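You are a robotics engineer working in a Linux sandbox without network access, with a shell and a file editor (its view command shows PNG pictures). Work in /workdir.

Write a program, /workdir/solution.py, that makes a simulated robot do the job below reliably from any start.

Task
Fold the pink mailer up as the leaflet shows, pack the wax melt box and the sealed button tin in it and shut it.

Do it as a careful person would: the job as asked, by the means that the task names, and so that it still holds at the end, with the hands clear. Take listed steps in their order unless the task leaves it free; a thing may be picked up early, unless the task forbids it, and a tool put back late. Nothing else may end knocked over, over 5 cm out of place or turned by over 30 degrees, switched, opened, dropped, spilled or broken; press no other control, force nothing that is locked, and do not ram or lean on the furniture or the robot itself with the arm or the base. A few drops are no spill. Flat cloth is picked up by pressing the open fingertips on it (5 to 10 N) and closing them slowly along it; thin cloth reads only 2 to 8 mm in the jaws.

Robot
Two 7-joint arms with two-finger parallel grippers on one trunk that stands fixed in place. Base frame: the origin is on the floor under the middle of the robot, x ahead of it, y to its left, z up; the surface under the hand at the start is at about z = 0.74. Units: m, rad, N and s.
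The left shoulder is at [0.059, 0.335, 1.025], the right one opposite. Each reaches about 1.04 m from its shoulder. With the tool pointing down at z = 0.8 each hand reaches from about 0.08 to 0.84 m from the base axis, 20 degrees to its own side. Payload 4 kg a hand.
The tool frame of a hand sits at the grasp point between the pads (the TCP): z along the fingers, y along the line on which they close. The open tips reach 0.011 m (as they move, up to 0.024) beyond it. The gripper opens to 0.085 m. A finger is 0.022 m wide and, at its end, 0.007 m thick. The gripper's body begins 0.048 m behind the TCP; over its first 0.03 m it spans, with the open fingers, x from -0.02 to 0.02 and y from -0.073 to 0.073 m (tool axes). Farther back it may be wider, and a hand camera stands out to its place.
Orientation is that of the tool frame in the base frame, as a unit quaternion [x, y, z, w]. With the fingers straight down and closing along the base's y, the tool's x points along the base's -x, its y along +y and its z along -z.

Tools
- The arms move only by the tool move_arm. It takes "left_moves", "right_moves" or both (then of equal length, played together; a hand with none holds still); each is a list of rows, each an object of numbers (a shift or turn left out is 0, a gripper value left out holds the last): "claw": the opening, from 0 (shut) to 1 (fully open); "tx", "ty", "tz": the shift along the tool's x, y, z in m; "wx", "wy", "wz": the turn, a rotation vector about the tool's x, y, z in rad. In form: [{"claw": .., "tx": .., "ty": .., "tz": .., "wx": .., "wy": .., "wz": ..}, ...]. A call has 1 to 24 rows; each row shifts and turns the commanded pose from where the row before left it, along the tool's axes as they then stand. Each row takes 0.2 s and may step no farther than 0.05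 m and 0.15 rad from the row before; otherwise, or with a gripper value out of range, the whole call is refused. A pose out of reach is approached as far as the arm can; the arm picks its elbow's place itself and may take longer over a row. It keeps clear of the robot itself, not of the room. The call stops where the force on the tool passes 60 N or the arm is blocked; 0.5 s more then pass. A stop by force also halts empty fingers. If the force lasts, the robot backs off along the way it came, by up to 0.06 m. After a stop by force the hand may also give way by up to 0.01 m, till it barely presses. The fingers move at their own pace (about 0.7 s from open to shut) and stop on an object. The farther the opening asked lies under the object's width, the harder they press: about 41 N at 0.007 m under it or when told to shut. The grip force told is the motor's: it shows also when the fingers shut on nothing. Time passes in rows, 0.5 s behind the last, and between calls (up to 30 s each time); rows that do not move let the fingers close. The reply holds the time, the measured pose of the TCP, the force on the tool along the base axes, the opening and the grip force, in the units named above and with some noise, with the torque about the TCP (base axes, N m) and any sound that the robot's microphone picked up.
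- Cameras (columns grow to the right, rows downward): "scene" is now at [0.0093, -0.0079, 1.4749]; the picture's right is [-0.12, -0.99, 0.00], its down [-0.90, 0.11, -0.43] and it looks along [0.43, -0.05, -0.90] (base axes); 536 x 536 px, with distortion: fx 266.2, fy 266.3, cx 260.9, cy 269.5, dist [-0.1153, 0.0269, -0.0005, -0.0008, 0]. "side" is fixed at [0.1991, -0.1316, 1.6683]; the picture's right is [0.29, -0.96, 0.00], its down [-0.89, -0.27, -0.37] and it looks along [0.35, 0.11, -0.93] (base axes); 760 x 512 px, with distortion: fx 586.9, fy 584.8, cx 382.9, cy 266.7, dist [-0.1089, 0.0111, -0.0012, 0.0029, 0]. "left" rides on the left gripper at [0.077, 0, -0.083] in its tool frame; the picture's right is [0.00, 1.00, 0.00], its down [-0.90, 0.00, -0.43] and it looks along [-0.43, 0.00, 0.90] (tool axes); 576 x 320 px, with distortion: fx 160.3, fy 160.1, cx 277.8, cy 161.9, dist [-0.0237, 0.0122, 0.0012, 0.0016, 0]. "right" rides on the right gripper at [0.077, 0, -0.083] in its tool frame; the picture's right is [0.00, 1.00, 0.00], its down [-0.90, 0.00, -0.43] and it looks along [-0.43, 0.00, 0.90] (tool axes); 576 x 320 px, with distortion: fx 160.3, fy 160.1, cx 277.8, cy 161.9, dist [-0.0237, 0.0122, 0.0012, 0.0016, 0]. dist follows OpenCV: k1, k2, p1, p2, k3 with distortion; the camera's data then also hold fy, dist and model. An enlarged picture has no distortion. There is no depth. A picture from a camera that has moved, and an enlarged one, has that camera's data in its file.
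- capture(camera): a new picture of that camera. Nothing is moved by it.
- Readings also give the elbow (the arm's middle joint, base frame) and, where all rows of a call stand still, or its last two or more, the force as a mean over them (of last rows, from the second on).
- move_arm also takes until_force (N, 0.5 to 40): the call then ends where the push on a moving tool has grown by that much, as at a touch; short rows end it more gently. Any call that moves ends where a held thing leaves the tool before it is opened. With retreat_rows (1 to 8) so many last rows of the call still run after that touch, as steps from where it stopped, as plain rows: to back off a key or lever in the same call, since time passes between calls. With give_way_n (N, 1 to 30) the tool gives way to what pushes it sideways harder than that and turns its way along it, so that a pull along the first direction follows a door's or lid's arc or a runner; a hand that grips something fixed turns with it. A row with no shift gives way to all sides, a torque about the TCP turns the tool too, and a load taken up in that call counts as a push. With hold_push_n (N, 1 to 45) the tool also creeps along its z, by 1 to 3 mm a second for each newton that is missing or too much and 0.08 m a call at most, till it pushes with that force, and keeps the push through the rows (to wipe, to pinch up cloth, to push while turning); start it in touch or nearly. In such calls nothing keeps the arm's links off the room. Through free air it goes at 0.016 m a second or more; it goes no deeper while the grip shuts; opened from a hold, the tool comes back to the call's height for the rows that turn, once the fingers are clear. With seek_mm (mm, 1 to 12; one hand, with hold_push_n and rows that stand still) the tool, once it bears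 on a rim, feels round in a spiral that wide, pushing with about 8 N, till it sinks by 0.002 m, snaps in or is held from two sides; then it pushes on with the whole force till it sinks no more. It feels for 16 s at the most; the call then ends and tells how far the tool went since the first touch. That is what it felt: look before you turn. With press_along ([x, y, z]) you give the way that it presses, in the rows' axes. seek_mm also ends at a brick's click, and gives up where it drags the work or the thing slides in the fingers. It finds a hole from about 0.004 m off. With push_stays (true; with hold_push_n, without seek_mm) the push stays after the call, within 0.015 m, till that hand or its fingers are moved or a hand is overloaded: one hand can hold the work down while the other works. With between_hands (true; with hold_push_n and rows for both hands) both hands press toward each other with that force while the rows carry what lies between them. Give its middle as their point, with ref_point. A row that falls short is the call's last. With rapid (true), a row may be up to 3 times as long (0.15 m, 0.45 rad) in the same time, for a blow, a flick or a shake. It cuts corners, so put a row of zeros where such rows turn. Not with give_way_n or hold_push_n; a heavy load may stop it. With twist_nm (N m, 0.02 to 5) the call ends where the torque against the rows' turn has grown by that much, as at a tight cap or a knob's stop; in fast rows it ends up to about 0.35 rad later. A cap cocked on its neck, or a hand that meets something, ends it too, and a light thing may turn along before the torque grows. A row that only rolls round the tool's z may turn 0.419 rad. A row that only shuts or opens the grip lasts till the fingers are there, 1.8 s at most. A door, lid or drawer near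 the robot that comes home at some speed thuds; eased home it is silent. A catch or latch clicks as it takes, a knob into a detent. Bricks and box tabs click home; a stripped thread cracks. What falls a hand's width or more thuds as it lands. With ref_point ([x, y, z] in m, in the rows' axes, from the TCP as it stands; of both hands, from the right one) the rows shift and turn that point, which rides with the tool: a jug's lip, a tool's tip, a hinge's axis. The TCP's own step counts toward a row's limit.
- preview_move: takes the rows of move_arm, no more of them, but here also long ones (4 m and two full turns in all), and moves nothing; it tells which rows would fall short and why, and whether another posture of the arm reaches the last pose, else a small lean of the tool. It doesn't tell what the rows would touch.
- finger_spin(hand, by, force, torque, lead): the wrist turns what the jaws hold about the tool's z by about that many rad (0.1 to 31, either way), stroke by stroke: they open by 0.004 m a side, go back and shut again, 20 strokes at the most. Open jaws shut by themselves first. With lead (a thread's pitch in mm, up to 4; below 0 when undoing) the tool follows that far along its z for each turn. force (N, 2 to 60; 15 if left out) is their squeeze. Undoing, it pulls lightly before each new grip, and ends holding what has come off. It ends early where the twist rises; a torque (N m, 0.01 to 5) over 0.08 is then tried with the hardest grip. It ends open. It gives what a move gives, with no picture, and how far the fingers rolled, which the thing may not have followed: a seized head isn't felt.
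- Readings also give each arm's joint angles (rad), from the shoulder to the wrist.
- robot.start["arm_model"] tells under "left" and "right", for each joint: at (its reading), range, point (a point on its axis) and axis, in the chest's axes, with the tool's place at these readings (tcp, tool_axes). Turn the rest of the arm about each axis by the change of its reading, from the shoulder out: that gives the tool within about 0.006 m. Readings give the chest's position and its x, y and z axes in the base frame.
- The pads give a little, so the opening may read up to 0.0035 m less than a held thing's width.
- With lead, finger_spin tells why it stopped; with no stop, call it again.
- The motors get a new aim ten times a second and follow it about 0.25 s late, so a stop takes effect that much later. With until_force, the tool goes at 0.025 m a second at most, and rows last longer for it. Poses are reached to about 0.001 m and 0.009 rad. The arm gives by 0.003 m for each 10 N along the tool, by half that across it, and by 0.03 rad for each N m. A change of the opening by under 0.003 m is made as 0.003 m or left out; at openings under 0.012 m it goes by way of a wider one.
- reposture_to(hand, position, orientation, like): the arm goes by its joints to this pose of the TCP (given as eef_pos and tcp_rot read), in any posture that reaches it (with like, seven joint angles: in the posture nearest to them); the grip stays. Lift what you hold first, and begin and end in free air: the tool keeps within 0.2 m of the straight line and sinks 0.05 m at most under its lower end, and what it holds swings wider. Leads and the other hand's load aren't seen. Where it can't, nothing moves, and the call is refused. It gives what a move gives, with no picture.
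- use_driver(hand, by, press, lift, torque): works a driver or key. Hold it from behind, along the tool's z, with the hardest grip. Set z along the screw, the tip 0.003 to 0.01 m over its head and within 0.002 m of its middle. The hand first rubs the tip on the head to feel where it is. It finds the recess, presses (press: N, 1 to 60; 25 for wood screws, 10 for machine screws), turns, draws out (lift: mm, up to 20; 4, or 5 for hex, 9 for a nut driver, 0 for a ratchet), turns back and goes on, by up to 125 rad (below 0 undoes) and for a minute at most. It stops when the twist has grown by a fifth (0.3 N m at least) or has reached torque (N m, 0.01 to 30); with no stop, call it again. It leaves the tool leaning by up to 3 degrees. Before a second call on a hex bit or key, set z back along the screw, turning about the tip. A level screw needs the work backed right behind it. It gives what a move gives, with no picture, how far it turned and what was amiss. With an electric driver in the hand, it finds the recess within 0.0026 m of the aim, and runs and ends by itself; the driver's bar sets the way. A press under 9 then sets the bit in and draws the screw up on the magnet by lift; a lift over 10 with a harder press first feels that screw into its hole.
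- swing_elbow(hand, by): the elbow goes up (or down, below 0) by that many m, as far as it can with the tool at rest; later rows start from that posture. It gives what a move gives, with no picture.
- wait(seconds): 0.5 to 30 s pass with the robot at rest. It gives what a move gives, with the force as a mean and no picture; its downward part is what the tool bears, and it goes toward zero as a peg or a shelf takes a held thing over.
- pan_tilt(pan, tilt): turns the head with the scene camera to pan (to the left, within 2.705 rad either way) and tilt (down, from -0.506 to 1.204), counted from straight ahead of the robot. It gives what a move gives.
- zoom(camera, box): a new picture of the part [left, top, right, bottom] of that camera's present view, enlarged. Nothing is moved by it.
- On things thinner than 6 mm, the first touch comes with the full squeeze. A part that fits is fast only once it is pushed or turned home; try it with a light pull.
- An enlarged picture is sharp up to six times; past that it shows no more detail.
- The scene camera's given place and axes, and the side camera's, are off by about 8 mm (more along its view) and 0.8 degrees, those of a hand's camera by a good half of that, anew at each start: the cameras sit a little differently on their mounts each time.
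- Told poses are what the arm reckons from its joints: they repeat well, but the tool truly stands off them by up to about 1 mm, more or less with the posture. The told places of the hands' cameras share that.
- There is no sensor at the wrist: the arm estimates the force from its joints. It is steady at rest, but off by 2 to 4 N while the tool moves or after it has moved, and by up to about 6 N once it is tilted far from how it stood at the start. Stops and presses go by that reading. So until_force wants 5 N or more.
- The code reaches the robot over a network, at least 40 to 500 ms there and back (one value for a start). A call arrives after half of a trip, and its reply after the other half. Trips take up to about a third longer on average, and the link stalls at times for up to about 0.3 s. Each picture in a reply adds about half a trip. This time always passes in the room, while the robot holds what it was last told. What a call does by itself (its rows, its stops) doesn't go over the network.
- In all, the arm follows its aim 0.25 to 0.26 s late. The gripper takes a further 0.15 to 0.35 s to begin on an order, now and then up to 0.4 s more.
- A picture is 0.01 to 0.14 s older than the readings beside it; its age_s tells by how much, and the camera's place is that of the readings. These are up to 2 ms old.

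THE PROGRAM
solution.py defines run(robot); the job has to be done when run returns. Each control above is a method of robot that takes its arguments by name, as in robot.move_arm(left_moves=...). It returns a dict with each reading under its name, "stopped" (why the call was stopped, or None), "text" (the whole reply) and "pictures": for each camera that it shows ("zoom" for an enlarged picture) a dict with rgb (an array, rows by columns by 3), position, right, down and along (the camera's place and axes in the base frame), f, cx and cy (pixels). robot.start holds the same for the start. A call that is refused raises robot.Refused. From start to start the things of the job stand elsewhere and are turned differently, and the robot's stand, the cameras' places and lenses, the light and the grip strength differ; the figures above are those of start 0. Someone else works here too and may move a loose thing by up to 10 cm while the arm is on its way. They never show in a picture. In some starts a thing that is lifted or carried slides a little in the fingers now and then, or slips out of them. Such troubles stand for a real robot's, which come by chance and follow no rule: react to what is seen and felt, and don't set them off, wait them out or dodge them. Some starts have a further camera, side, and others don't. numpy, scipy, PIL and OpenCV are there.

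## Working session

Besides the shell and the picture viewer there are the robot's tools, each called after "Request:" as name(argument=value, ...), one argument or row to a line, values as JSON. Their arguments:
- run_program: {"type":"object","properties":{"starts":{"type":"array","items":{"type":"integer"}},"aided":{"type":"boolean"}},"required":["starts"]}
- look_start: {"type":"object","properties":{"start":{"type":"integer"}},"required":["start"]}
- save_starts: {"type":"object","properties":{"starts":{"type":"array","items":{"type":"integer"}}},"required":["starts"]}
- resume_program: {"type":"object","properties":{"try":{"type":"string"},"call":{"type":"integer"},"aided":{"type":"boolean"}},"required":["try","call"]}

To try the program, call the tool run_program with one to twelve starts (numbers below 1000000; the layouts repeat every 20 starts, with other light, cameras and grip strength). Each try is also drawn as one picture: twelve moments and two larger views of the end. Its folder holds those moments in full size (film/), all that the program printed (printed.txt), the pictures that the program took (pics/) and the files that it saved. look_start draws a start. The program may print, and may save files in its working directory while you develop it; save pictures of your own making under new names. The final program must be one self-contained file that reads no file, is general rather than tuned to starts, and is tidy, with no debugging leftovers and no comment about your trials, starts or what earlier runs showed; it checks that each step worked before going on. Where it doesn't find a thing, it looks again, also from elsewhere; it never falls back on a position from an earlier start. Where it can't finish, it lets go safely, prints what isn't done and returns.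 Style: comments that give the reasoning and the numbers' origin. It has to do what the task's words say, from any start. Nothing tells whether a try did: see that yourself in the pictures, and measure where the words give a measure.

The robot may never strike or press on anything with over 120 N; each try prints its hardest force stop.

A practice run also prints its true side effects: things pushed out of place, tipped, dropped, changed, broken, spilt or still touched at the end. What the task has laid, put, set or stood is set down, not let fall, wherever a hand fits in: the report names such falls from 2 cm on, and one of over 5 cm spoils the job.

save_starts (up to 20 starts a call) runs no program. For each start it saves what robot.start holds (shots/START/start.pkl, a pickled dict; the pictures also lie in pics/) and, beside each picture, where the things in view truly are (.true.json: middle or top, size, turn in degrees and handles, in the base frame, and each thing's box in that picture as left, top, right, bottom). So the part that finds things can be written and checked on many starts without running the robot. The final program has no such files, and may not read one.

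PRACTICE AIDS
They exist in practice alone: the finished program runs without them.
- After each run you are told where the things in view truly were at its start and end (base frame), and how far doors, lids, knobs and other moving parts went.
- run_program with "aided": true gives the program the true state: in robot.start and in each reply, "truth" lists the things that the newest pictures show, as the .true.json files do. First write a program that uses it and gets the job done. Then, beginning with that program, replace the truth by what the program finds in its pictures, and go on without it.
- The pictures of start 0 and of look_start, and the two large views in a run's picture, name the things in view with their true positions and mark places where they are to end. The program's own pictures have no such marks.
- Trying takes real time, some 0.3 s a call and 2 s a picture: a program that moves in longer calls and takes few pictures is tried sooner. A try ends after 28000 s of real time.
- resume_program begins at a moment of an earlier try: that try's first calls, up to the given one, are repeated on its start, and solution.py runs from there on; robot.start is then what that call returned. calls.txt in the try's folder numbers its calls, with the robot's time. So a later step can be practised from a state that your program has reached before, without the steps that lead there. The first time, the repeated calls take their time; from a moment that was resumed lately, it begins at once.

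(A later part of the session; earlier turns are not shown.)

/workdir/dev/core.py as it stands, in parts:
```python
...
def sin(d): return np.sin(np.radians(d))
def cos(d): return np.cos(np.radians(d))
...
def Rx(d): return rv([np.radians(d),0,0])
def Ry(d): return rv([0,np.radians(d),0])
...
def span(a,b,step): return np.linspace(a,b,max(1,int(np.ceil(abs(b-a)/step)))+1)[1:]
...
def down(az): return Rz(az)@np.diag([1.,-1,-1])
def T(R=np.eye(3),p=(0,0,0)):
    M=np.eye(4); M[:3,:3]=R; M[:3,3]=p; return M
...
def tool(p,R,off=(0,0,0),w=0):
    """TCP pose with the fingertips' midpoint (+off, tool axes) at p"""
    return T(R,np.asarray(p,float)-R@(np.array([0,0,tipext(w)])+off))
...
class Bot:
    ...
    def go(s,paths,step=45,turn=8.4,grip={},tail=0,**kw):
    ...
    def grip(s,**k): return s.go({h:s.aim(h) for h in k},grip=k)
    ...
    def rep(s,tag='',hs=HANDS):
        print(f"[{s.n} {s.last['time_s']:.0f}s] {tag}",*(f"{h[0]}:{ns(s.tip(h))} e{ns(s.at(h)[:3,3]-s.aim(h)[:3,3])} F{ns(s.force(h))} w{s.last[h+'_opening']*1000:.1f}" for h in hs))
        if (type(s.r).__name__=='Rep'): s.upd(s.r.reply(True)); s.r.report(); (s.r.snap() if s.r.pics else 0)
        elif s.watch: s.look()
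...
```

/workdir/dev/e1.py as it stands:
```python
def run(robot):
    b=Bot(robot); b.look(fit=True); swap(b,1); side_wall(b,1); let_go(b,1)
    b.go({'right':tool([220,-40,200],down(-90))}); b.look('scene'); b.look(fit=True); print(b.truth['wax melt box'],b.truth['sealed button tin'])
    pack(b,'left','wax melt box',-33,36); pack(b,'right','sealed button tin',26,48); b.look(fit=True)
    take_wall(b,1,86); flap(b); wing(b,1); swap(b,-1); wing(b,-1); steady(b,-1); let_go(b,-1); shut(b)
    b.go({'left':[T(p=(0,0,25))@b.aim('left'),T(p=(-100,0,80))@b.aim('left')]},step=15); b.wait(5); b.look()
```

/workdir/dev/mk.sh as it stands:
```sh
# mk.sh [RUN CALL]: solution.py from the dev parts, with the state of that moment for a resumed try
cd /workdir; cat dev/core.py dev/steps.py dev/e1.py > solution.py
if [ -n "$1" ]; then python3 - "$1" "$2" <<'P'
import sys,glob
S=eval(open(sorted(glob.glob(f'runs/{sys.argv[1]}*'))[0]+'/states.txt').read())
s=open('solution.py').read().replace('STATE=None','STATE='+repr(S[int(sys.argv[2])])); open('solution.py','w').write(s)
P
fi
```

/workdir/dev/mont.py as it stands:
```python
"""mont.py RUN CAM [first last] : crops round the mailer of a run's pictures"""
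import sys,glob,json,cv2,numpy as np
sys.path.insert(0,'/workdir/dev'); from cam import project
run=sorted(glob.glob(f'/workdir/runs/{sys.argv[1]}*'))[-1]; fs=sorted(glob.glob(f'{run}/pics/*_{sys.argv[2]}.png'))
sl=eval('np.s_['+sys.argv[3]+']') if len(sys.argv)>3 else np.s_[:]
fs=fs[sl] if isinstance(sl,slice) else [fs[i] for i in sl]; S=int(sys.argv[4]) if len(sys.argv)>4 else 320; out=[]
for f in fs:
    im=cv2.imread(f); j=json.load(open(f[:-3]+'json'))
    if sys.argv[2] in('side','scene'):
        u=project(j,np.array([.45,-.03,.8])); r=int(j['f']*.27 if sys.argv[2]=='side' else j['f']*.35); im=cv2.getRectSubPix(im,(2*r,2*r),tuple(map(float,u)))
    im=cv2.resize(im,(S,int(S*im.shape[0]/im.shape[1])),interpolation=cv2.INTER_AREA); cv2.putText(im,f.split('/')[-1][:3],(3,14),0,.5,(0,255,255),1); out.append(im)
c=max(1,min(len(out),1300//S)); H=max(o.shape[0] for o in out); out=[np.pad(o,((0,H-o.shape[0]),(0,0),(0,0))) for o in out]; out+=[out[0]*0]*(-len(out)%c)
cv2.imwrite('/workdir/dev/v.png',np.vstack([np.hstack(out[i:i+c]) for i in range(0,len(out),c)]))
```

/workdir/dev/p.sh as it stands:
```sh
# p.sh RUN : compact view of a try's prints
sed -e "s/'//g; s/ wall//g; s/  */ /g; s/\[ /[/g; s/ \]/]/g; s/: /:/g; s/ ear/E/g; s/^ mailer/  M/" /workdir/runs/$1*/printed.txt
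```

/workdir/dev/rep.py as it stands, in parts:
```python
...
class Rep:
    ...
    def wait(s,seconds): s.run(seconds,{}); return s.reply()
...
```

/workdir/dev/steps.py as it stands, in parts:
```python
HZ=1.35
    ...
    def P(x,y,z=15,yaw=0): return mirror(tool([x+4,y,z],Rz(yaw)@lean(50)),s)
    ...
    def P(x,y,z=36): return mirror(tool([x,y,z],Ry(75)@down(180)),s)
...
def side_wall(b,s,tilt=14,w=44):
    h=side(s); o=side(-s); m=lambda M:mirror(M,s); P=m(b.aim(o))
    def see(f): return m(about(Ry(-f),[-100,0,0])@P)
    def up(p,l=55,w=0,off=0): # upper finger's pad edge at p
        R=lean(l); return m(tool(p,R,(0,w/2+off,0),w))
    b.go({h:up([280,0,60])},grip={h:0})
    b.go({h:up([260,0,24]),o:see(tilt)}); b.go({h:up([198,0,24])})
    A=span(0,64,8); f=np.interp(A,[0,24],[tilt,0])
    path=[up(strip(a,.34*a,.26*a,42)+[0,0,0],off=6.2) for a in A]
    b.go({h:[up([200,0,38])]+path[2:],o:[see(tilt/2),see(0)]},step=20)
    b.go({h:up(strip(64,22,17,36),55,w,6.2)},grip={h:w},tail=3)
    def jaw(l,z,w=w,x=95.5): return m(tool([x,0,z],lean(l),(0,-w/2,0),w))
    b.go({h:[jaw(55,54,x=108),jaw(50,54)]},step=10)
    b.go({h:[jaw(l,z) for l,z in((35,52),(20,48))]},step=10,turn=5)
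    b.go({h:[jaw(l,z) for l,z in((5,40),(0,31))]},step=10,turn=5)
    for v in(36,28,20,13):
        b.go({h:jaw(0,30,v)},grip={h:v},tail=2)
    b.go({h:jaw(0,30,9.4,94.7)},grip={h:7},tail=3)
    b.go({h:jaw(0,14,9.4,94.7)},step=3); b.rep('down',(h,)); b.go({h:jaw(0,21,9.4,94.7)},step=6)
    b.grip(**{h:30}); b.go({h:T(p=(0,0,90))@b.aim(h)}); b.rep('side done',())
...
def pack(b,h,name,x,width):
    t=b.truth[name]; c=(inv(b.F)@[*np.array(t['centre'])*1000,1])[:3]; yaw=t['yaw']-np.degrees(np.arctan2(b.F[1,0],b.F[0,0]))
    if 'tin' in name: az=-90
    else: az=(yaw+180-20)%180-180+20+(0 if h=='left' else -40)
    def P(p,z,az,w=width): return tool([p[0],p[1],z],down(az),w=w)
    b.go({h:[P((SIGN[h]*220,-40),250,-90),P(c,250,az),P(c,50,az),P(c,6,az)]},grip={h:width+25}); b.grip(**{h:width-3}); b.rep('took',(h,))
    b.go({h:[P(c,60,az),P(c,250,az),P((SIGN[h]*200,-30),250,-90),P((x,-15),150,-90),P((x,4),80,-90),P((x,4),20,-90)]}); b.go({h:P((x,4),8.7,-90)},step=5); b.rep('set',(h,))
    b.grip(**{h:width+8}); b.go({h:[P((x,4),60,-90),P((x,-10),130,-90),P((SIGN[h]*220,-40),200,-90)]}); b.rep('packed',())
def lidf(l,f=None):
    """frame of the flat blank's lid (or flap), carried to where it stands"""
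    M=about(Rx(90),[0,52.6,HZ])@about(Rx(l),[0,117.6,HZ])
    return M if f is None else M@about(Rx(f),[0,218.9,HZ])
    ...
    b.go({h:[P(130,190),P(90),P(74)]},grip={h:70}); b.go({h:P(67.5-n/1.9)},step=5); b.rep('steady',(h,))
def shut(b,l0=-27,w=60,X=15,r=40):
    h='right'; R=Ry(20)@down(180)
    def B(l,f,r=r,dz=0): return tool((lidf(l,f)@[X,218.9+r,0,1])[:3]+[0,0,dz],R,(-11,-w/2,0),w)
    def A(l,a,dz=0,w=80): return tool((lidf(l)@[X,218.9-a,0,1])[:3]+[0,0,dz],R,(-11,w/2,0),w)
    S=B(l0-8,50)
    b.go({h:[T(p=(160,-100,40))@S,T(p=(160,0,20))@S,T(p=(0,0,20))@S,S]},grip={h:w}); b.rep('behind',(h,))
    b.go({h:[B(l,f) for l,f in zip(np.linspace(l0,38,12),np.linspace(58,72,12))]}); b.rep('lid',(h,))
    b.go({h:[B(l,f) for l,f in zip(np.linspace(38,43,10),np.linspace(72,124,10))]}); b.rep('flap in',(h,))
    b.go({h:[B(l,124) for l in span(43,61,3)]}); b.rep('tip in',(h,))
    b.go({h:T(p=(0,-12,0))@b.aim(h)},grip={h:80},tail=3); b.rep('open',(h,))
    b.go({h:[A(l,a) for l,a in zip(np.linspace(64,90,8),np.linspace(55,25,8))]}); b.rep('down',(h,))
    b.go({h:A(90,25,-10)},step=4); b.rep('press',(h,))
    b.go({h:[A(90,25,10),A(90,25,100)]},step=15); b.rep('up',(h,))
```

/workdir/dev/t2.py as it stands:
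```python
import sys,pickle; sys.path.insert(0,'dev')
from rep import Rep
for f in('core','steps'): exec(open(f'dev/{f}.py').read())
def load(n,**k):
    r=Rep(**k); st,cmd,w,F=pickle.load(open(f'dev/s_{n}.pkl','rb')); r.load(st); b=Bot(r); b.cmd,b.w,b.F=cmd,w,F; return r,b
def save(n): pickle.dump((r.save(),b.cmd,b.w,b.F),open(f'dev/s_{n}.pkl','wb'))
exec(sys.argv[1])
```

Request:
resume_program(
  try="030_start0",
  call=98,
  aided=true,
)

```text
start 0: the program ran to its end; ended at 453 s after 120 calls; force stops 0; side effects: none; picture: runs/031_start0/film.png
truly, at the start (base frame, m): pink mailer middle [0.445, -0.039, 0.741], turned -104.0 degrees; wax melt box middle [0.638, 0.145, 0.748], turned -112.0 degrees; pink mailer inside top [0.449, -0.04, 0.743], turned -104.0 degrees; sealed button tin middle [0.599, -0.323, 0.748], turned -141.0 degrees; pink mailer right back ear middle [0.5, -0.168, 0.741], turned to 0.0 degrees (shut 90.0, open 0.0); pink mailer right inner wall middle [0.399, -0.231, 0.741], turned to 0.0 degrees (shut 90.0, open 0.0); pink mailer right wall top middle [0.407, -0.196, 0.741], turned to 0.0 degrees (shut 90.0, open 0.0); pink mailer right outer wall middle [0.416, -0.161, 0.741], turned to -0.0 degrees (shut 90.0, open 0.0); pink mailer right lid wing middle [0.584, -0.181, 0.741], turned to 0.0 degrees (shut 90.0, open 0.0); pink mailer right front ear middle [0.338, -0.129, 0.741], turned to -0.0 degrees (shut 90.0, open 0.0); pink mailer back wall middle [0.528, -0.059, 0.741], turned to -0.0 degrees (shut 90.0, open 0.0); pink mailer left inner wall middle [0.492, 0.153, 0.741], turned to 0.0 degrees (shut 90.0, open 0.0); pink mailer left wall top middle [0.484, 0.118, 0.741], turned to 0.0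 degrees (shut 90.0, open 0.0); pink mailer left front ear middle [0.391, 0.091, 0.741], turned to -0.0 degrees (shut 90.0, open 0.0); pink mailer lid middle [0.609, -0.079, 0.741], turned to -0.0 degrees (shut 90.0, open 0.0); pink mailer left outer wall middle [0.475, 0.084, 0.741], turned to -0.0 degrees (shut 90.0, open 0.0)
truly, at the end (base frame, m): pink mailer middle [0.417, -0.018, 0.741], turned -100.0 degrees; pink mailer tuck flap middle [0.369, -0.01, 0.872], turned to 57.2 degrees (shut 90.0, open 0.0); pink mailer lid middle [0.432, -0.021, 0.843], turned to 43.8 degrees (shut 90.0, open 0.0); pink mailer right lid wing middle [0.403, -0.094, 0.826], turned to 102.4 degrees (shut 90.0, open 0.0); pink mailer left lid wing middle [0.429, 0.061, 0.826], turned to 94.0 degrees (shut 90.0, open 0.0); pink mailer right wall top middle [0.401, -0.111, 0.808], turned to 67.3 degrees (shut 90.0, open 0.0); pink mailer front wall middle [0.366, -0.009, 0.774], turned to 91.2 degrees (shut 90.0, open 0.0); pink mailer left wall top middle [0.433, 0.071, 0.807], turned to 84.9 degrees (shut 90.0, open 0.0); pink mailer right inner wall middle [0.405, -0.086, 0.786], turned to 73.5 degrees (shut 90.0, open 0.0); pink mailer left outer wall middle [0.433, 0.074, 0.774], turned to 89.6 degrees (shut 90.0, open 0.0); pink mailer right front ear middle [0.373, -0.102, 0.772], turned to 89.3 degrees (shut 90.0, open 0.0); pink mailer left inner wall middle [0.432, 0.067, 0.775], turned to 94.5 degrees (shut 90.0, open 0.0); pink mailer left front ear middle [0.404, 0.076, 0.772], turned to 89.5 degrees (shut 90.0, open 0.0); pink mailer right outer wall middle [0.401, -0.112, 0.774], turned to 86.6 degrees (shut 90.0, open 0.0); pink mailer back wall middle [0.468,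 -0.027, 0.774], turned to 91.2 degrees (shut 90.0, open 0.0); pink mailer left back ear middle [0.461, 0.066, 0.772], turned to 89.5 degrees (shut 90.0, open 0.0)
truly, parts that move: pink mailer right back ear turns from 90 (shut) to 0 (open) degrees: 0 at the start, 0 to 90.1 on the way, 89.5 at the end; pink mailer right inner wall turns from 90 (shut) to 0 (open) degrees: 0 at the start, 0 to 109.5 on the way, 73.5 at the end; pink mailer right wall top turns from 90 (shut) to 0 (open) degrees: 0 at the start, 0 to 99.3 on the way, 67.3 at the end; pink mailer right outer wall turns from 90 (shut) to 0 (open) degrees: -0 at the start, -0 to 90.4 on the way, 86.6 at the end; pink mailer right lid wing turns from 90 (shut) to 0 (open) degrees: 0 at the start, -7.9 to 172 on the way, 102.4 at the end; pink mailer right front ear turns from 90 (shut) to 0 (open) degrees: -0 at the start, -0 to 90 on the way, 89.3 at the end; pink mailer back wall turns from 90 (shut) to 0 (open) degrees: -0 at the start, -0 to 92.6 on the way, 91.2 at the end; pink mailer left inner wall turns from 90 (shut) to 0 (open) degrees: 0 at the start, 0 to 109.4 on the way, 94.5 at the end
2.9,0.6,-2.8) w42.4
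  M (0.7,0.3,2.0) -91.0  back=91 front=90 Lbe=90 Lwing=130 Ltop=82 lid=-27 Rbe=90 Rfe=90 Rinner=107 Router=90 Rtop=70 flap=57
[188 398s] wing l:(-49,78,119) e(-1.1,0.6,-0.9) F(-0.5,-0.0,-3.8) w7.2
  M (0.7,0.3,2.0) -91.0  back=90 front=90 Lbe=90 Lwing=172 Ltop=82 lid=-27 Rbe=90 Rfe=90 Rinner=106 Router=90 Rtop=70 flap=57
[191 403s] wing done
  M (0.7,0.3,2.0) -91.0  back=91 front=90 Lfe=90 Linner=98 Lwing=94 Louter=90 Ltop=82 Rbe=90 Rfe=90 Rinner=106 Router=90 Rtop=70
[194 408s] steady l:(-89,0.6,78) e(-0.8,0.5,15) F(-5.2,2.9,25) w69.9
  M (0.7,0.3,1.0) -91.0  front=90 Lbe=90 Lfe=90 Linner=96 Lwing=94 Louter=90 Ltop=83 Rbe=90 Rfe=90 Rinner=106 Router=90 Rtop=70
[199 421s] behind r:(4.9,132,193) e(0.2,-0.0,0.6) F(-0.2,1.0,0.6) w60.5
  M (0.7,0.3,1.0) -91.0  back=91 front=90 Lbe=90 Lfe=90 Linner=95 Lwing=94 Louter=90 Ltop=84 lid=-27 Rinner=105 Rwing=94 flap=57
[201 425s] lid r:(5.8,-18,138) e(1.1,0.3,0.5) F(-1.1,1.8,2.8) w60.5
  M (0.7,0.3,1.0) -91.0  back=91 front=90 Lbe=90 Lfe=90 Linner=95 Lwing=94 Louter=90 Ltop=84 lid=34 Rwing=94 Rtop=70 flap=76
[203 428s] flap in r:(5.9,2.9,106) e(1.1,-0.2,0.6) F(-0.6,-0.5,3.3) w60.8
  M (0.7,-0.7,1.0) -91.0  back=91 front=90 Lbe=90 Lfe=90 Linner=95 Lwing=94 Louter=90 Ltop=84 lid=32 Rwing=94 Rtop=70 flap=122
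[205 431s] tip in r:(5.6,2.0,87) e(0.9,5.4,7.7) F(-0.6,3.0,13) w62.0
  M (0.7,-0.7,1.0) -91.0  back=91 front=90 Lbe=90 Lfe=90 Linner=95 Lwing=94 Louter=90 Ltop=84 lid=44 Rwing=94 Rtop=70 flap=128
[207 434s] open r:(7.9,-13,88) e(1.0,2.4,2.3) F(-1.6,2.8,5.5) w81.6
  M (1.7,-2.6,1.0) -92.0  back=91 front=90 Lbe=90 Lfe=90 Linner=95 Lwing=94 Louter=90 Ltop=85 lid=49 Rwing=94 Rtop=71 flap=104
  STOP stopped in row 4 (right hand): the held thing left the tool; the commanded pose is now the measured one
[210 438s] down r:(4.5,-60,74) e(-0.3,3.1,2.6) F(1.5,5.0,7.0) w81.3
  M (4.0,-19,1.0) -99.0  front=90 Lbe=90 Lfe=90 Linner=94 Lwing=94 Louter=90 Ltop=85 lid=84 Rfe=90 Rwing=94 Rtop=71 flap=61
[212 440s] press r:(4.0,-56,70) e(-0.9,7.1,7.9) F(1.2,8.2,17) w82.8
  M (4.0,-19,1.0) -99.0  front=91 Lbe=90 Lfe=90 Linner=94 Lwing=94 Louter=90 Ltop=85 lid=86 Rinner=104 Rwing=94 Rtop=71 flap=54
[214 443s] up r:(5.3,-64,171) e(0.7,-0.0,-0.8) F(-2.3,2.7,1.1) w80.3
  M (4.0,-21,1.0) -100.0  back=91 front=91 Lbe=90 Lfe=90 Linner=94 Lwing=94 Louter=90 Ltop=85 lid=44 Rwing=102 Rtop=67 flap=57
  M (4.0,-21,1.0) -100.0  front=91 Lfe=90 Linner=94 Lwing=94 Louter=90 Ltop=85 lid=44 Rfe=89 Rinner=74 Rwing=102 Rtop=67 flap=57
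```

```bash
cd /workdir; sh dev/p.sh 031 | head -62 | cut -c1-230; python3 dev/mont.py 031 side -12: 325
```

```text
 M (-0.0,0.4,2.0) -91.0 back=88 front=90 Lbe=90 Lfe=90 Linner=98 Louter=90 Ltop=82 lid=-27 Rbe=86 Rfe=79
[105 230s] swapped l:(-21,-52,29) e(-1.2,0.5,-1.1) F(-1.8,-0.2,1.7) w2.9 r:(137,-53,155) e(0.3,-0.3,1.6) F(-1.9,2.6,0.3) w50.4
 M (-0.0,0.4,2.0) -91.0 back=88 front=90 Lbe=90 Lfe=90 Linner=98 Louter=90 Ltop=82 lid=-27 Rbe=86 Rfe=79
[121 260s] down r:(88,0.1,31) e(-1.8,0.0,17) F(-2.3,-4.5,36) w19.2
 M (2.0,-0.6,2.0) -92.0 back=88 front=90 Lbe=90 Lfe=90 Linner=98 Louter=90 Ltop=82 Rbe=89 Rfe=89 Rinner=73 Router=89
[125 266s] side done
 M (0.0,-0.6,2.0) -91.0 back=88 front=90 Lbe=90 Lfe=90 Linner=98 Louter=90 Ltop=82 Rbe=90 Rfe=90 Rinner=110 Router=90
 M (-0.0,0.4,1.0) -91.0 front=90 Lbe=90 Lfe=90 Linner=98 Louter=90 Ltop=82 lid=-27 Rfe=90 Rtop=69
 M (-0.1,-0.3,1.0) -91.0 front=90 Lbe=90 Lfe=90 Linner=98 Louter=90 Ltop=82 lid=-27 Rfe=90 Rtop=69
{name:wax melt box, centre:[0.639, 0.171, 0.748], size:[0.078, 0.036, 0.017], yaw:-113.0, tilt:0, foot_top_z:[0.74, 0.757]} {name:sealed button tin, centre:[0.599, -0.323, 0.748], size:[0.048, 0.048, 0.017], yaw:-141.0, tilt:0, fo
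[135 289s] took l:(-188,197,6.5) e(-1.5,0.3,0.6) F(1.8,0.2,1.1) w35.6
 M (-0.1,-0.3,1.0) -91.0 Lbe=90 Linner=98 Louter=90 Ltop=82 Rfe=90 Rinner=110 Router=90 Rtop=69
[139 298s] set l:(-34,5.5,15) e(-0.7,1.4,5.9) F(-2.7,-1.7,11) w35.6
 M (-0.1,-0.3,1.0) -91.0 back=88 front=90 Lbe=90 Lfe=90 Linner=98 Louter=90 Ltop=82 lid=-27 Rbe=90 Rinner=110 Router=90
[142 303s] packed
 M (-2.1,-0.3,1.0) -91.0 Lbe=90 Lfe=90 Linner=98 Louter=90 Ltop=82 Rbe=90 Rfe=90 Rinner=109 Router=90 Rtop=69
[145 309s] took r:(308,166,5.6) e(0.1,-0.4,-0.4) F(-0.9,1.7,-0.3) w47.6
 M (-2.1,-0.3,1.0) -91.0 Lbe=90 Lfe=90 Linner=98 Louter=90 Ltop=82 Rbe=90
[148 316s] set r:(26,4.0,8.7) e(0.5,0.0,0.0) F(-0.2,1.0,2.0) w47.6
 M (-1.1,-0.3,1.0) -91.0 back=88 front=90 Lbe=90 Lfe=90 Linner=98 Louter=90 lid=-27 Rbe=90 Rfe=90 Rinner=109 Router=90 Rtop=69
[151 320s] packed
 M (1.9,-0.2,1.0) -91.0 Lbe=90 Lfe=90 Linner=98 Louter=90 Ltop=82 Rbe=90 Rfe=90 Rinner=109 Router=90 Rtop=69
 M (-0.3,0.3,1.0) -91.0 Lbe=90 Lfe=90 Linner=98 Louter=90 Ltop=82 Rbe=90 Rfe=90 Rinner=109 Router=90 Rtop=69
[157 334s] held l:(-21,-52,29) e(-0.8,0.2,-0.8) F(0.9,1.7,-1.0) w2.9
 M (0.7,0.3,2.0) -91.0 back=88 front=90 Lbe=90 Lfe=90 Linner=98 Louter=90 Ltop=82 Rbe=90 Rfe=90 Rinner=109 Router=90 Rtop=69
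[161 345s] flap held r:(51,111,181) e(0.9,-0.2,-0.3) F(0.8,4.2,2.3) w2.9
 M (0.7,0.3,2.0) -91.0 back=89 front=90 Lbe=90 Lfe=90 Linner=98 Louter=90 Ltop=82 lid=-25 Rfe=90 Rinner=109
[163 349s] flap r:(51,73,161) e(1.4,1.0,0.8) F(1.6,6.1,6.5) w2.9
 M (0.7,0.3,2.0) -91.0 back=89 front=90 Lbe=90 Lfe=90 Linner=98 Louter=90 Ltop=82 lid=-25 Rfe=90 Rwing=-8 Rtop=70 flap=109
[167 356s] flap done
 M (0.7,0.3,2.0) -91.0 back=89 front=90 Lbe=90 Lfe=90 Linner=98 Louter=90 Ltop=82 Rfe=90 Rinner=108 Router=90 Rtop=70
[170 363s] wing r:(51,66,127) e(1.3,0.5,0.2) F(2.2,5.1,2.1) w42.0
 M (-0.3,0.3,2.0) -90.0 back=91 front=90 Lbe=90 Lfe=90 Linner=98 Louter=90 Ltop=82 lid=-28 Rbe=90 Rwing=130 Rtop=70 flap=57
[172 365s] wing r:(49,78,120) e(1.0,0.7,-0.6) F(0.3,4.5,2.3) w7.2
 M (0.7,0.3,2.0) -91.0 back=90 front=90 Lbe=90 Lfe=90 Linner=98 Louter=90 Ltop=82 lid=-27 Rbe=90 Rwing=172 Rtop=70 flap=57
[175 370s] wing done
 M (0.7,0.3,2.0) -91.0 back=91 front=90 Lbe=90 Lfe=90 Linner=98 Louter=90 Ltop=82 Rfe=90 Rinner=108 Rwing=94 Router=90 Rtop=70
[182 385s] swapped l:(-137,-52,154) e(-0.5,0.5,0.1) F(-1.4,0.8,-2.0) w50.4 r:(20,-52,29) e(0.4,0.5,-0.8) F(-1.0,0.3,3.3) w2.9
 M (-0.3,0.3,2.0) -91.0 back=91 front=90 Lfe=90 Linner=98 Louter=90 Ltop=82 Rbe=90 Rfe=90 Rinner=107 Rwing=94 Router=90 Rtop=70
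[186 396s] wing l:(-51,65,126) e(-1.2,-0.3,-0.4) F(-2.9,0.6,-2.8) w42.4
 M (0.7,0.3,2.0) -91.0 back=91 front=90 Lbe=90 Lwing=130 Ltop=82 lid=-27 Rbe=90 Rfe=90 Rinner=107 Router=90 Rtop=70 flap=57
[188 398s] wing l:(-49,78,119) e(-1.1,0.6,-0.9) F(-0.5,-0.0,-3.8) w7.2
 M (0.7,0.3,2.0) -91.0 back=90 front=90 Lbe=90 Lwing=172 Ltop=82 lid=-27 Rbe=90 Rfe=90 Rinner=106 Router=90 Rtop=70 flap=57
[191 403s] wing done
 M (0.7,0.3,2.0) -91.0 back=91 front=90 Lfe=90 Linner=98 Lwing=94 Louter=90 Ltop=82 Rbe=90 Rfe=90 Rinner=106 Router=90 Rtop=70
[194 408s] steady l:(-89,0.6,78) e(-0.8,0.5,15) F(-5.2,2.9,25) w69.9
 M (0.7,0.3,1.0) -91.0 front=90 Lbe=90 Lfe=90 Linner=96 Lwing=94 Louter=90 Ltop=83 Rbe=90 Rfe=90 Rinner=106 Router=90 Rtop=70
[199 421s] behind r:(4.9,132,193) e(0.2,-0.0,0.6) F(-0.2,1.0,0.6) w60.5
 M (0.7,0.3,1.0) -91.0 back=91 front=90 Lbe=90 Lfe=90 Linner=95 Lwing=94 Louter=90 Ltop=84 lid=-27 Rinner=105 Rwing=94 flap=57
[201 425s] lid r:(5.8,-18,138) e(1.1,0.3,0.5) F(-1.1,1.8,2.8) w60.5
 M (0.7,0.3,1.0) -91.0 back=91 front=90 Lbe=90 Lfe=90 Linner=95 Lwing=94 Louter=90 Ltop=84 lid=34 Rwing=94 Rtop=70 flap=76
[203 428s] flap in r:(5.9,2.9,106) e(1.1,-0.2,0.6) F(-0.6,-0.5,3.3) w60.8
 M (0.7,-0.7,1.0) -91.0 back=91 front=90 Lbe=90 Lfe=90 Linner=95 Lwing=94 Louter=90 Ltop=84 lid=32 Rwing=94 Rtop=70 flap=122
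[205 431s] tip in r:(5.6,2.0,87) e(0.9,5.4,7.7) F(-0.6,3.0,13) w62.0
 M (0.7,-0.7,1.0) -91.0 back=91 front=90 Lbe=90 Lfe=90 Linner=95 Lwing=94 Louter=90 Ltop=84 lid=44 Rwing=94 Rtop=70 flap=128
[207 434s] open r:(7.9,-13,88) e(1.0,2.4,2.3) F(-1.6,2.8,5.5) w81.6
 M (1.7,-2.6,1.0) -92.0 back=91 front=90 Lbe=90 Lfe=90 Linner=95 Lwing=94 Louter=90 Ltop=85 lid=49 Rwing=94 Rtop=71 flap=104
 STOP stopped in row 4 (right hand):the held thing left the tool; the commanded pose is now the measured one
[210 438s] down r:(4.5,-60,74) e(-0.3,3.1,2.6) F(1.5,5.0,7.0) w81.3
 M (4.0,-19,1.0) -99.0 front=90 Lbe=90 Lfe=90 Linner=94 Lwing=94 Louter=90 Ltop=85 lid=84 Rfe=90 Rwing=94 Rtop=71 flap=61
[212 440s] press r:(4.0,-56,70) e(-0.9,7.1,7.9) F(1.2,8.2,17) w82.8
 M (4.0,-19,1.0) -99.0 front=91 Lbe=90 Lfe=90 Linner=94 Lwing=94 Louter=90 Ltop=85 lid=86 Rinner=104 Rwing=94 Rtop=71 flap=54
```

View /workdir/dev/v.png

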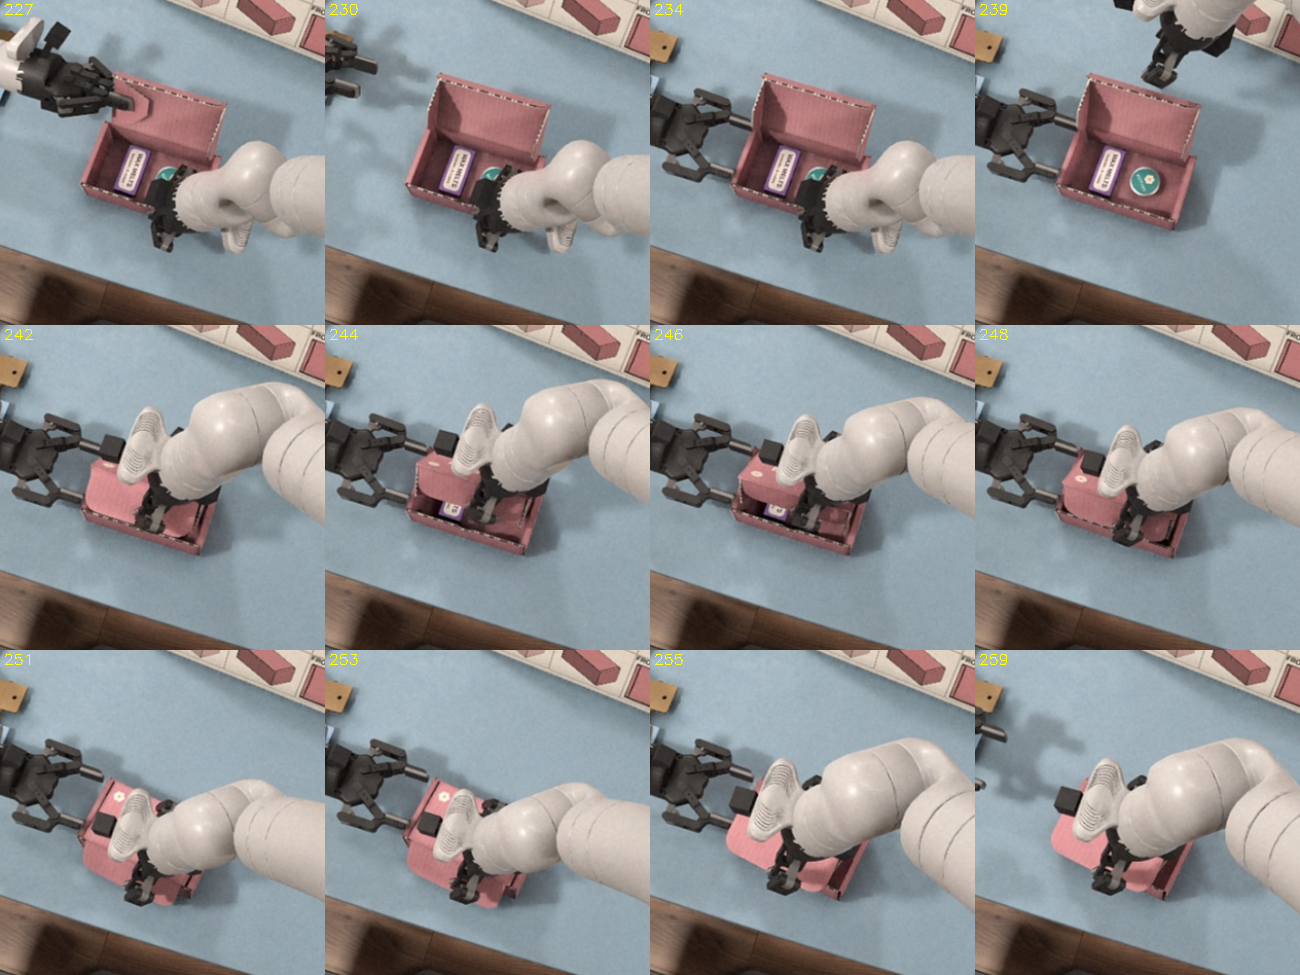

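```bash
cd /workdir; python3 - <<'P'
s=open('dev/steps.py').read()
i=s.index('def shut')
s=s[:i]+'''def shut(b,l0=-27,w=48,X=15):
    h='right'; R=Ry(20)@down(180)
    def on(l,f,r): return (lidf(l,f)@[X,218.9+r,0,1])[:3]
    def B(l,f,r,tilt=0): return tool(on(l,f,r),Rx(tilt)@R,(-11,-w/2,0),w)
    def V(l,f,r):
        k=HZ*np.tan(np.radians(f/2)); a=-(r+k)*cos(f)+np.sqrt(w*w-((r+k)*sin(f))**2)-k; d=on(l,0,-a)-on(l,f,r)
        return B(l,f,r,np.degrees(np.arctan2(d[2],d[1])))
    def A(l,a,dz=0,w=72,tilt=0): return tool(on(l,0,-a)+[0,0,dz],Rx(tilt)@R,(-11,w/2,0),w)
    S=T(p=(0,12,0))@B(l0,57,27)
    b.go({h:[T(p=(160,-100,50))@S,T(p=(160,0,40))@S,T(p=(0,10,30))@S,S]},grip={h:w}); b.rep('behind',(h,))
    b.go({h:[B(l,f,r) for l,f,r in np.linspace((l0,57,27),(34,72,30),12)]}); b.rep('lid',(h,))
    b.go({h:[V(*v) for v in np.linspace((38,74,31),(47,122,36),10)]}); b.rep('flap in',(h,))
    b.go({h:[V(l,122,36) for l in span(47,66,3)]}); b.rep('tip in',(h,))
    b.go({h:A(66,50,tilt=12)},grip={h:72},tail=3); b.rep('open',(h,))
    b.go({h:[A(l,a,tilt=t) for l,a,t in np.linspace((68,50,12),(90,44,0),8)]}); b.rep('down',(h,))
    b.go({h:A(90,44,-7)},step=4); b.rep('press',(h,))
    b.go({h:[A(90,44,10),A(90,44,100)]},step=15); b.rep('up',(h,))
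'''
s=s.replace("""grip={h:7},tail=3)
    b.go({h:jaw(0,14""","""grip={h:7},tail=3); b.wait(1); b.rep('squeezed',(h,))
    b.go({h:jaw(0,14""")
s=s.replace("""    b.grip(**{h:width+8}); b.go({h:[P((x,4),60,-90),P((x,-10),130,-90),""","""    b.grip(**{h:width+6})
    if 'wax' in name:
        b.go({h:[P((x,4),32,-90),P((x+32,4),32,-90,0)]},grip={h:[width+6,0]},tail=4); b.go({h:[P((x+32,4),12,-90,0),P((x+5,4),12,-90,0),P((x+15,4),12,-90,0)]},step=10); x+=15
    b.go({h:[P((x,4),60,-90),P((x,-10),130,-90),""")
open('dev/steps.py','w').write(s)
P
for m in .75 .4; do python3 dev/t2.py "
r,b=load('steady',mu_f=$m); r.quiet=True; r.pics=False; r.cam=dict(az=-10,el=10,at=(0,0,100),span=400)
shut(b)" | tail -21 | sed 's/L.[ab]pad-Ltop [0-9]*,//g'; done
```

```text
[3 174s] lid r:(4.7,-9.4,148) e(0.0,-0.2,0.5) F(0.0,-0.3,1.0) w48.1
    C:   R.bfol-flap 1, R.bpad-flap 1
    A: front 88/72, back 89/87, lid 39/18, flap 60/54, Lwing 89/88, Rwing 89/88 | base [430.2  -0.1 741.3] [-89.9  -0.   -0. ]
[4 176s] flap in r:(5.1,-9.2,106) e(0.4,-3.4,2.0) F(0.7,-6.4,3.9) w48.9
    C:   R.bpad-flap 8
    A: front 88/72, back 88/87, lid 56/27, flap 107/55, Lwing 89/88, Rwing 89/88 | base [432.1  -0.  741.3] [-89.  -0.  -0.]
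[5 178s] tip in r:(5.3,-18,84) e(0.6,-3.1,0.9) F(1.1,-6.0,1.7) w48.8
    C:   R.bpad-flap 7
    A: front 88/72, back 87/87, lid 75/38, flap 101/55, Lwing 89/88, Rwing 89/88 | base [433.9   0.2 741.3] [-88.1  -0.   -0. ]
[6 179s] open r:(4.7,-30,85) e(0.0,-0.0,0.0) F(0.0,0.0,0.0) w72.0
    C: front-flap 3,   R.bpad-flap 6
    A: front 87/72, back 87/87, lid 75/38, flap 96/55, Lwing 89/88, Rwing 89/88 | base [433.9   0.2 741.4] [-88.1  -0.1   0. ]
[7 181s] down r:(4.7,-40,73) e(0.0,0.8,1.2) F(0.0,1.6,2.2) w72.3
    C: front-flap 4,   R.apad-lid 4
    A: front 87/72, back 88/87, lid 91/46, flap 87/55, Lwing 89/88, Rwing 89/88 | base [433.7   0.3 741.3] [-88.2  -0.    0. ]
[8 181s] press r:(4.7,-40,68) e(-0.0,0.3,3.3) F(-0.0,0.6,6.3) w72.4
    C: base-flap 3, front-flap 3,   R.apad-lid 8
    A: front 87/72, back 88/87, lid 95/48, flap 83/55, Lwing 90/88, Rwing 90/88 | base [433.7   0.3 741.3] [-88.2  -0.    0. ]
[9 183s] up r:(4.7,-41,171) e(0.0,-0.0,0.0) F(0.0,0.0,-0.0) w72.0
    C: base-flap 2, front-flap 2,   R.apad-lid 3
    A: front 87/72, back 88/87, lid 95/48, flap 84/55, Lwing 90/88, Rwing 90/88 | base [433.7   0.3 741.5] [-88.2  -0.1   0. ]
[3 174s] lid r:(4.7,-9.4,148) e(0.0,-0.1,0.5) F(0.0,-0.2,1.0) w48.1
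    C:   R.bfol-flap 1, R.bpad-flap 1
    A: front 88/72, back 89/87, lid 39/18, flap 60/54, Lwing 89/88, Rwing 89/88 | base [430.2  -0.1 741.3] [-89.9  -0.   -0. ]
[4 176s] flap in r:(5.1,-9.2,106) e(0.4,-3.4,2.0) F(0.7,-6.4,3.9) w48.9
    C:   R.bpad-flap 8
    A: front 88/72, back 88/87, lid 56/27, flap 107/55, Lwing 89/88, Rwing 89/88 | base [432.1  -0.  741.3] [-89.  -0.  -0.]
[5 178s] tip in r:(5.3,-18,84) e(0.6,-3.2,0.9) F(1.1,-6.0,1.7) w48.8
    C:   R.bpad-flap 7
    A: front 88/72, back 87/87, lid 75/38, flap 101/55, Lwing 89/88, Rwing 89/88 | base [434.    0.2 741.3] [-88.  -0.  -0.]
[6 179s] open r:(4.7,-30,85) e(0.0,-0.0,0.0) F(0.0,0.0,0.0) w72.0
    C: front-flap 3,   R.bpad-flap 6
    A: front 87/72, back 87/87, lid 75/38, flap 96/55, Lwing 89/88, Rwing 89/88 | base [434.    0.2 741.4] [-88.   -0.1   0. ]
[7 181s] down r:(4.7,-40,73) e(0.0,0.5,1.2) F(0.0,0.9,2.2) w72.2
    C: front-flap 4,   R.apad-lid 4
    A: front 87/72, back 88/87, lid 91/46, flap 87/55, Lwing 89/88, Rwing 89/88 | base [433.9   0.3 741.3] [-88.1  -0.    0. ]
[8 181s] press r:(4.7,-41,68) e(-0.0,0.0,3.3) F(-0.0,0.1,6.3) w72.4
    C: base-flap 5, front-flap 4,   R.apad-lid 8
    A: front 87/72, back 88/87, lid 95/49, flap 83/55, Lwing 90/88, Rwing 90/88 | base [433.9   0.3 741.3] [-88.1  -0.    0. ]
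[9 183s] up r:(4.7,-41,171) e(0.0,-0.0,0.0) F(0.0,0.0,-0.0) w72.0
    C: base-flap 2, front-flap 2,   R.apad-lid 3
    A: front 87/72, back 88/87, lid 95/49, flap 83/55, Lwing 90/88, Rwing 90/88 | base [433.9   0.3 741.5] [-88.1  -0.1   0. ]
```

```bash
cd /workdir; sed -i 's/B(l0,57,27)/B(l0,57,30)/; s/(l0,57,27),(34,72,30)/(l0,57,30),(34,72,33)/; s/(38,74,31),(47,122,36)/(38,74,34),(47,122,37)/; s/V(l,122,36)/V(l,122,37)/' dev/steps.py
sed -i "s/swap(b,1); side_wall/side_wall/; s/-33,36/-20,36/; s/26,48/19,48/" dev/e1.py; sh dev/mk.sh 031 106; grep -n "^10[4-7] " runs/031_start0/calls.txt
```

```text
104:104 227.7 s move_arm
105:105 229.6 s move_arm
106:106 229.9 s capture
107:107 235.7 s move_arm
```

Request:
resume_program(
  try="031_start0",
  call=106,
  aided=true,
)

```text
start 0: the program ran to its end; ended at 454 s after 117 calls; force stops 0; side effects: order tin was dropped, not set down; sealed button tin was let fall 5 cm into its place; picture: runs/032_start0/film.png
truly, at the start (base frame, m): pink mailer middle [0.445, -0.039, 0.741], turned -104.0 degrees; wax melt box middle [0.638, 0.145, 0.748], turned -112.0 degrees; pink mailer inside top [0.449, -0.04, 0.743], turned -104.0 degrees; sealed button tin middle [0.599, -0.323, 0.748], turned -141.0 degrees; pink mailer right back ear middle [0.5, -0.168, 0.741], turned to 0.0 degrees (shut 90.0, open 0.0); pink mailer right inner wall middle [0.399, -0.231, 0.741], turned to 0.0 degrees (shut 90.0, open 0.0); pink mailer right wall top middle [0.407, -0.196, 0.741], turned to 0.0 degrees (shut 90.0, open 0.0); pink mailer right outer wall middle [0.416, -0.161, 0.741], turned to -0.0 degrees (shut 90.0, open 0.0); pink mailer right lid wing middle [0.584, -0.181, 0.741],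 turned to 0.0 degrees (shut 90.0, open 0.0); pink mailer right front ear middle [0.338, -0.129, 0.741], turned to -0.0 degrees (shut 90.0, open 0.0); pink mailer back wall middle [0.528, -0.059, 0.741], turned to -0.0 degrees (shut 90.0, open 0.0); pink mailer left inner wall middle [0.492, 0.153, 0.741], turned to 0.0 degrees (shut 90.0, open 0.0); pink mailer left wall top middle [0.484, 0.118, 0.741], turned to 0.0 degrees (shut 90.0, open 0.0); pink mailer left front ear middle [0.391, 0.091, 0.741], turned to -0.0 degrees (shut 90.0, open 0.0); pink mailer lid middle [0.609, -0.079, 0.741], turned to -0.0 degrees (shut 90.0, open 0.0); pink mailer left outer wall middle [0.475, 0.084, 0.741], turned to -0.0 degrees (shut 90.0, open 0.0)
truly, at the end (base frame, m): pink mailer middle [0.437, -0.008, 0.741], turned -92.0 degrees; pink mailer inside top [0.441, -0.008, 0.743], turned -92.0 degrees; sealed button tin middle [0.6, -0.329, 0.748], turned -139.0 degrees; pink mailer lid middle [0.438, -0.008, 0.804], turned to 91.4 degrees (shut 90.0, open 0.0); pink mailer left wall top middle [0.44, 0.082, 0.807], turned to 88.6 degrees (shut 90.0, open 0.0); pink mailer right wall top middle [0.435, -0.098, 0.807], turned to 80.7 degrees (shut 90.0, open 0.0); pink mailer front wall middle [0.384, -0.006, 0.774], turned to 89.2 degrees (shut 90.0, open 0.0); pink mailer tuck flap middle [0.387, -0.006, 0.773], turned to 88.2 degrees (shut 90.0, open 0.0); pink mailer left outer wall middle [0.44, 0.086, 0.774], turned to 89.6 degrees (shut 90.0, open 0.0); pink mailer left inner wall middle [0.44, 0.079, 0.775], turned to 90.9 degrees (shut 90.0, open 0.0); pink mailer left lid wing middle [0.441, 0.073, 0.78], turned to 93.6 degrees (shut 90.0, open 0.0); pink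 mailer right lid wing middle [0.436, -0.088, 0.78], turned to 94.3 degrees (shut 90.0, open 0.0); pink mailer right front ear middle [0.405, -0.097, 0.773], turned to 89.5 degrees (shut 90.0, open 0.0); pink mailer right inner wall middle [0.435, -0.094, 0.776], turned to 98.6 degrees (shut 90.0, open 0.0); pink mailer back wall middle [0.489, -0.009, 0.774], turned to 91.2 degrees (shut 90.0, open 0.0); pink mailer right outer wall middle [0.434, -0.101, 0.774], turned to 89.6 degrees (shut 90.0, open 0.0)
truly, parts that move: pink mailer right back ear turns from 90 (shut) to 0 (open) degrees: 0 at the start, 0 to 90.1 on the way, 89.5 at the end; pink mailer right inner wall turns from 90 (shut) to 0 (open) degrees: 0 at the start, 0 to 104.8 on the way, 98.6 at the end; pink mailer right wall top turns from 90 (shut) to 0 (open) degrees: 0 at the start, 0 to 99.4 on the way, 80.7 at the end; pink mailer right outer wall turns from 90 (shut) to 0 (open) degrees: -0 at the start, -0 to 90.4 on the way, 89.6 at the end; pink mailer right lid wing turns from 90 (shut) to 0 (open) degrees: 0 at the start, -8.5 to 172 on the way, 94.3 at the end; pink mailer right front ear turns from 90 (shut) to 0 (open) degrees: -0 at the start, -0 to 90 on the way, 89.5 at the end; pink mailer back wall turns from 90 (shut) to 0 (open) degrees: -0 at the start, -0 to 91.2 on the way, 91.2 at the end; pink mailer left inner wall turns from 90 (shut) to 0 (open) degrees: 0 at the start, 0 to 97.8 on the way, 90.9 at the end
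 Rbe=90 Rfe=90 Rinner=99 Rwing=94 Router=90 Rtop=81
[192 401s] wing l:(-50,66,127) e(0.3,0.5,0.2) F(-2.5,1.1,-3.3) w41.6
  M (1.3,0.4,2.0) -92.0  back=91 front=90 Lbe=90 Lwing=131 Ltop=82 lid=-27 Rbe=90 Rfe=90 Rinner=99 Router=90 Rtop=81 flap=58
[194 403s] wing l:(-48,79,120) e(-0.1,1.4,-0.4) F(-2.0,-1.2,-1.8) w7.2
  M (0.3,0.3,2.0) -92.0  back=90 front=90 Lbe=90 Lwing=172 Ltop=82 lid=-27 Rbe=90 Rfe=90 Rinner=99 Router=90 Rtop=81 flap=58
[197 407s] wing done
  M (0.3,0.3,2.0) -92.0  back=90 front=90 Linner=98 Lwing=94 Louter=90 Ltop=82 Rbe=90 Rfe=90 Rinner=99 Rwing=94 Router=90 Rtop=81
[200 412s] steady l:(-88,1.0,78) e(0.6,0.9,15) F(-3.5,3.2,27) w70.5
  M (1.3,0.4,2.0) -92.0  back=90 front=90 Lbe=90 Linner=93 Lwing=94 Louter=90 Ltop=88 Rbe=90 Rfe=90 Rinner=99 Router=90 Rtop=81
[205 424s] behind r:(4.1,121,187) e(-0.7,0.0,-0.0) F(-0.7,2.1,1.0) w49.7
  M (1.3,0.4,1.0) -92.0  back=90 front=90 Lbe=90 Linner=92 Lwing=94 Louter=90 Ltop=89 lid=-27 Rinner=99 Rwing=94 Rtop=81 flap=58
[207 428s] lid r:(4.6,-12,147) e(-0.1,0.4,0.3) F(-0.7,2.2,3.5) w49.7
  M (1.3,0.4,1.0) -92.0  back=91 front=90 Lbe=90 Linner=92 Lwing=94 Louter=90 Ltop=89 lid=33 Rinner=99 Rwing=94 Rtop=81 flap=70
[209 432s] flap in r:(4.4,-6.9,105) e(-0.3,-1.0,1.4) F(-1.2,-1.4,5.3) w47.6
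  M (1.3,0.4,1.0) -92.0  back=91 front=90 Lbe=90 Linner=92 Lwing=94 Louter=90 Ltop=89 lid=44 Rinner=99 Rwing=94 Rtop=81 flap=121
[211 434s] tip in r:(4.9,-14,83) e(0.2,0.7,0.7) F(0.2,4.6,3.3) w48.4
  M (1.3,0.4,1.0) -92.0  back=91 front=90 Lbe=90 Linner=92 Lwing=94 Louter=90 Ltop=89 lid=61 Rinner=99 Rwing=94 Rtop=81 flap=124
[213 437s] open r:(5.3,-27,86) e(0.6,2.4,1.2) F(0.0,6.5,4.7) w72.4
  M (1.4,-0.6,1.0) -92.0  front=90 Lbe=90 Linner=92 Lwing=94 Louter=90 Ltop=89 lid=59 Rfe=90 Rinner=99 Rwing=94 Rtop=81 flap=107
[215 440s] down r:(5.0,-39,73) e(0.3,1.7,1.9) F(0.5,5.0,5.8) w72.4
  M (1.4,-0.6,1.0) -92.0  front=89 Lbe=90 Linner=92 Lwing=94 Louter=90 Ltop=89 lid=86 Rfe=90 Rinner=99 Rwing=94 Rtop=81 flap=94
[217 441s] press r:(4.8,-39,68) e(0.1,1.7,3.5) F(0.5,3.7,8.8) w72.4
  M (1.4,-0.6,1.0) -92.0  front=89 Lbe=90 Linner=92 Lwing=94 Louter=90 Ltop=89 lid=91 Rfe=90 Rinner=99 Rwing=94 Rtop=81 flap=88
[219 444s] up r:(4.7,-41,172) e(0.0,-0.3,0.2) F(1.1,2.7,-0.1) w72.0
  M (1.4,-0.6,1.0) -92.0  back=91 front=89 Lbe=90 Linner=92 Lwing=94 Louter=90 Ltop=89 lid=91 Rfe=90 Rwing=94 Rtop=81 flap=88
  M (1.4,-0.6,1.0) -92.0  front=89 Lbe=90 Linner=91 Lwing=94 Louter=90 Ltop=89 lid=91 Rfe=90 Rinner=99 Rwing=94 Rtop=81 flap=88
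```

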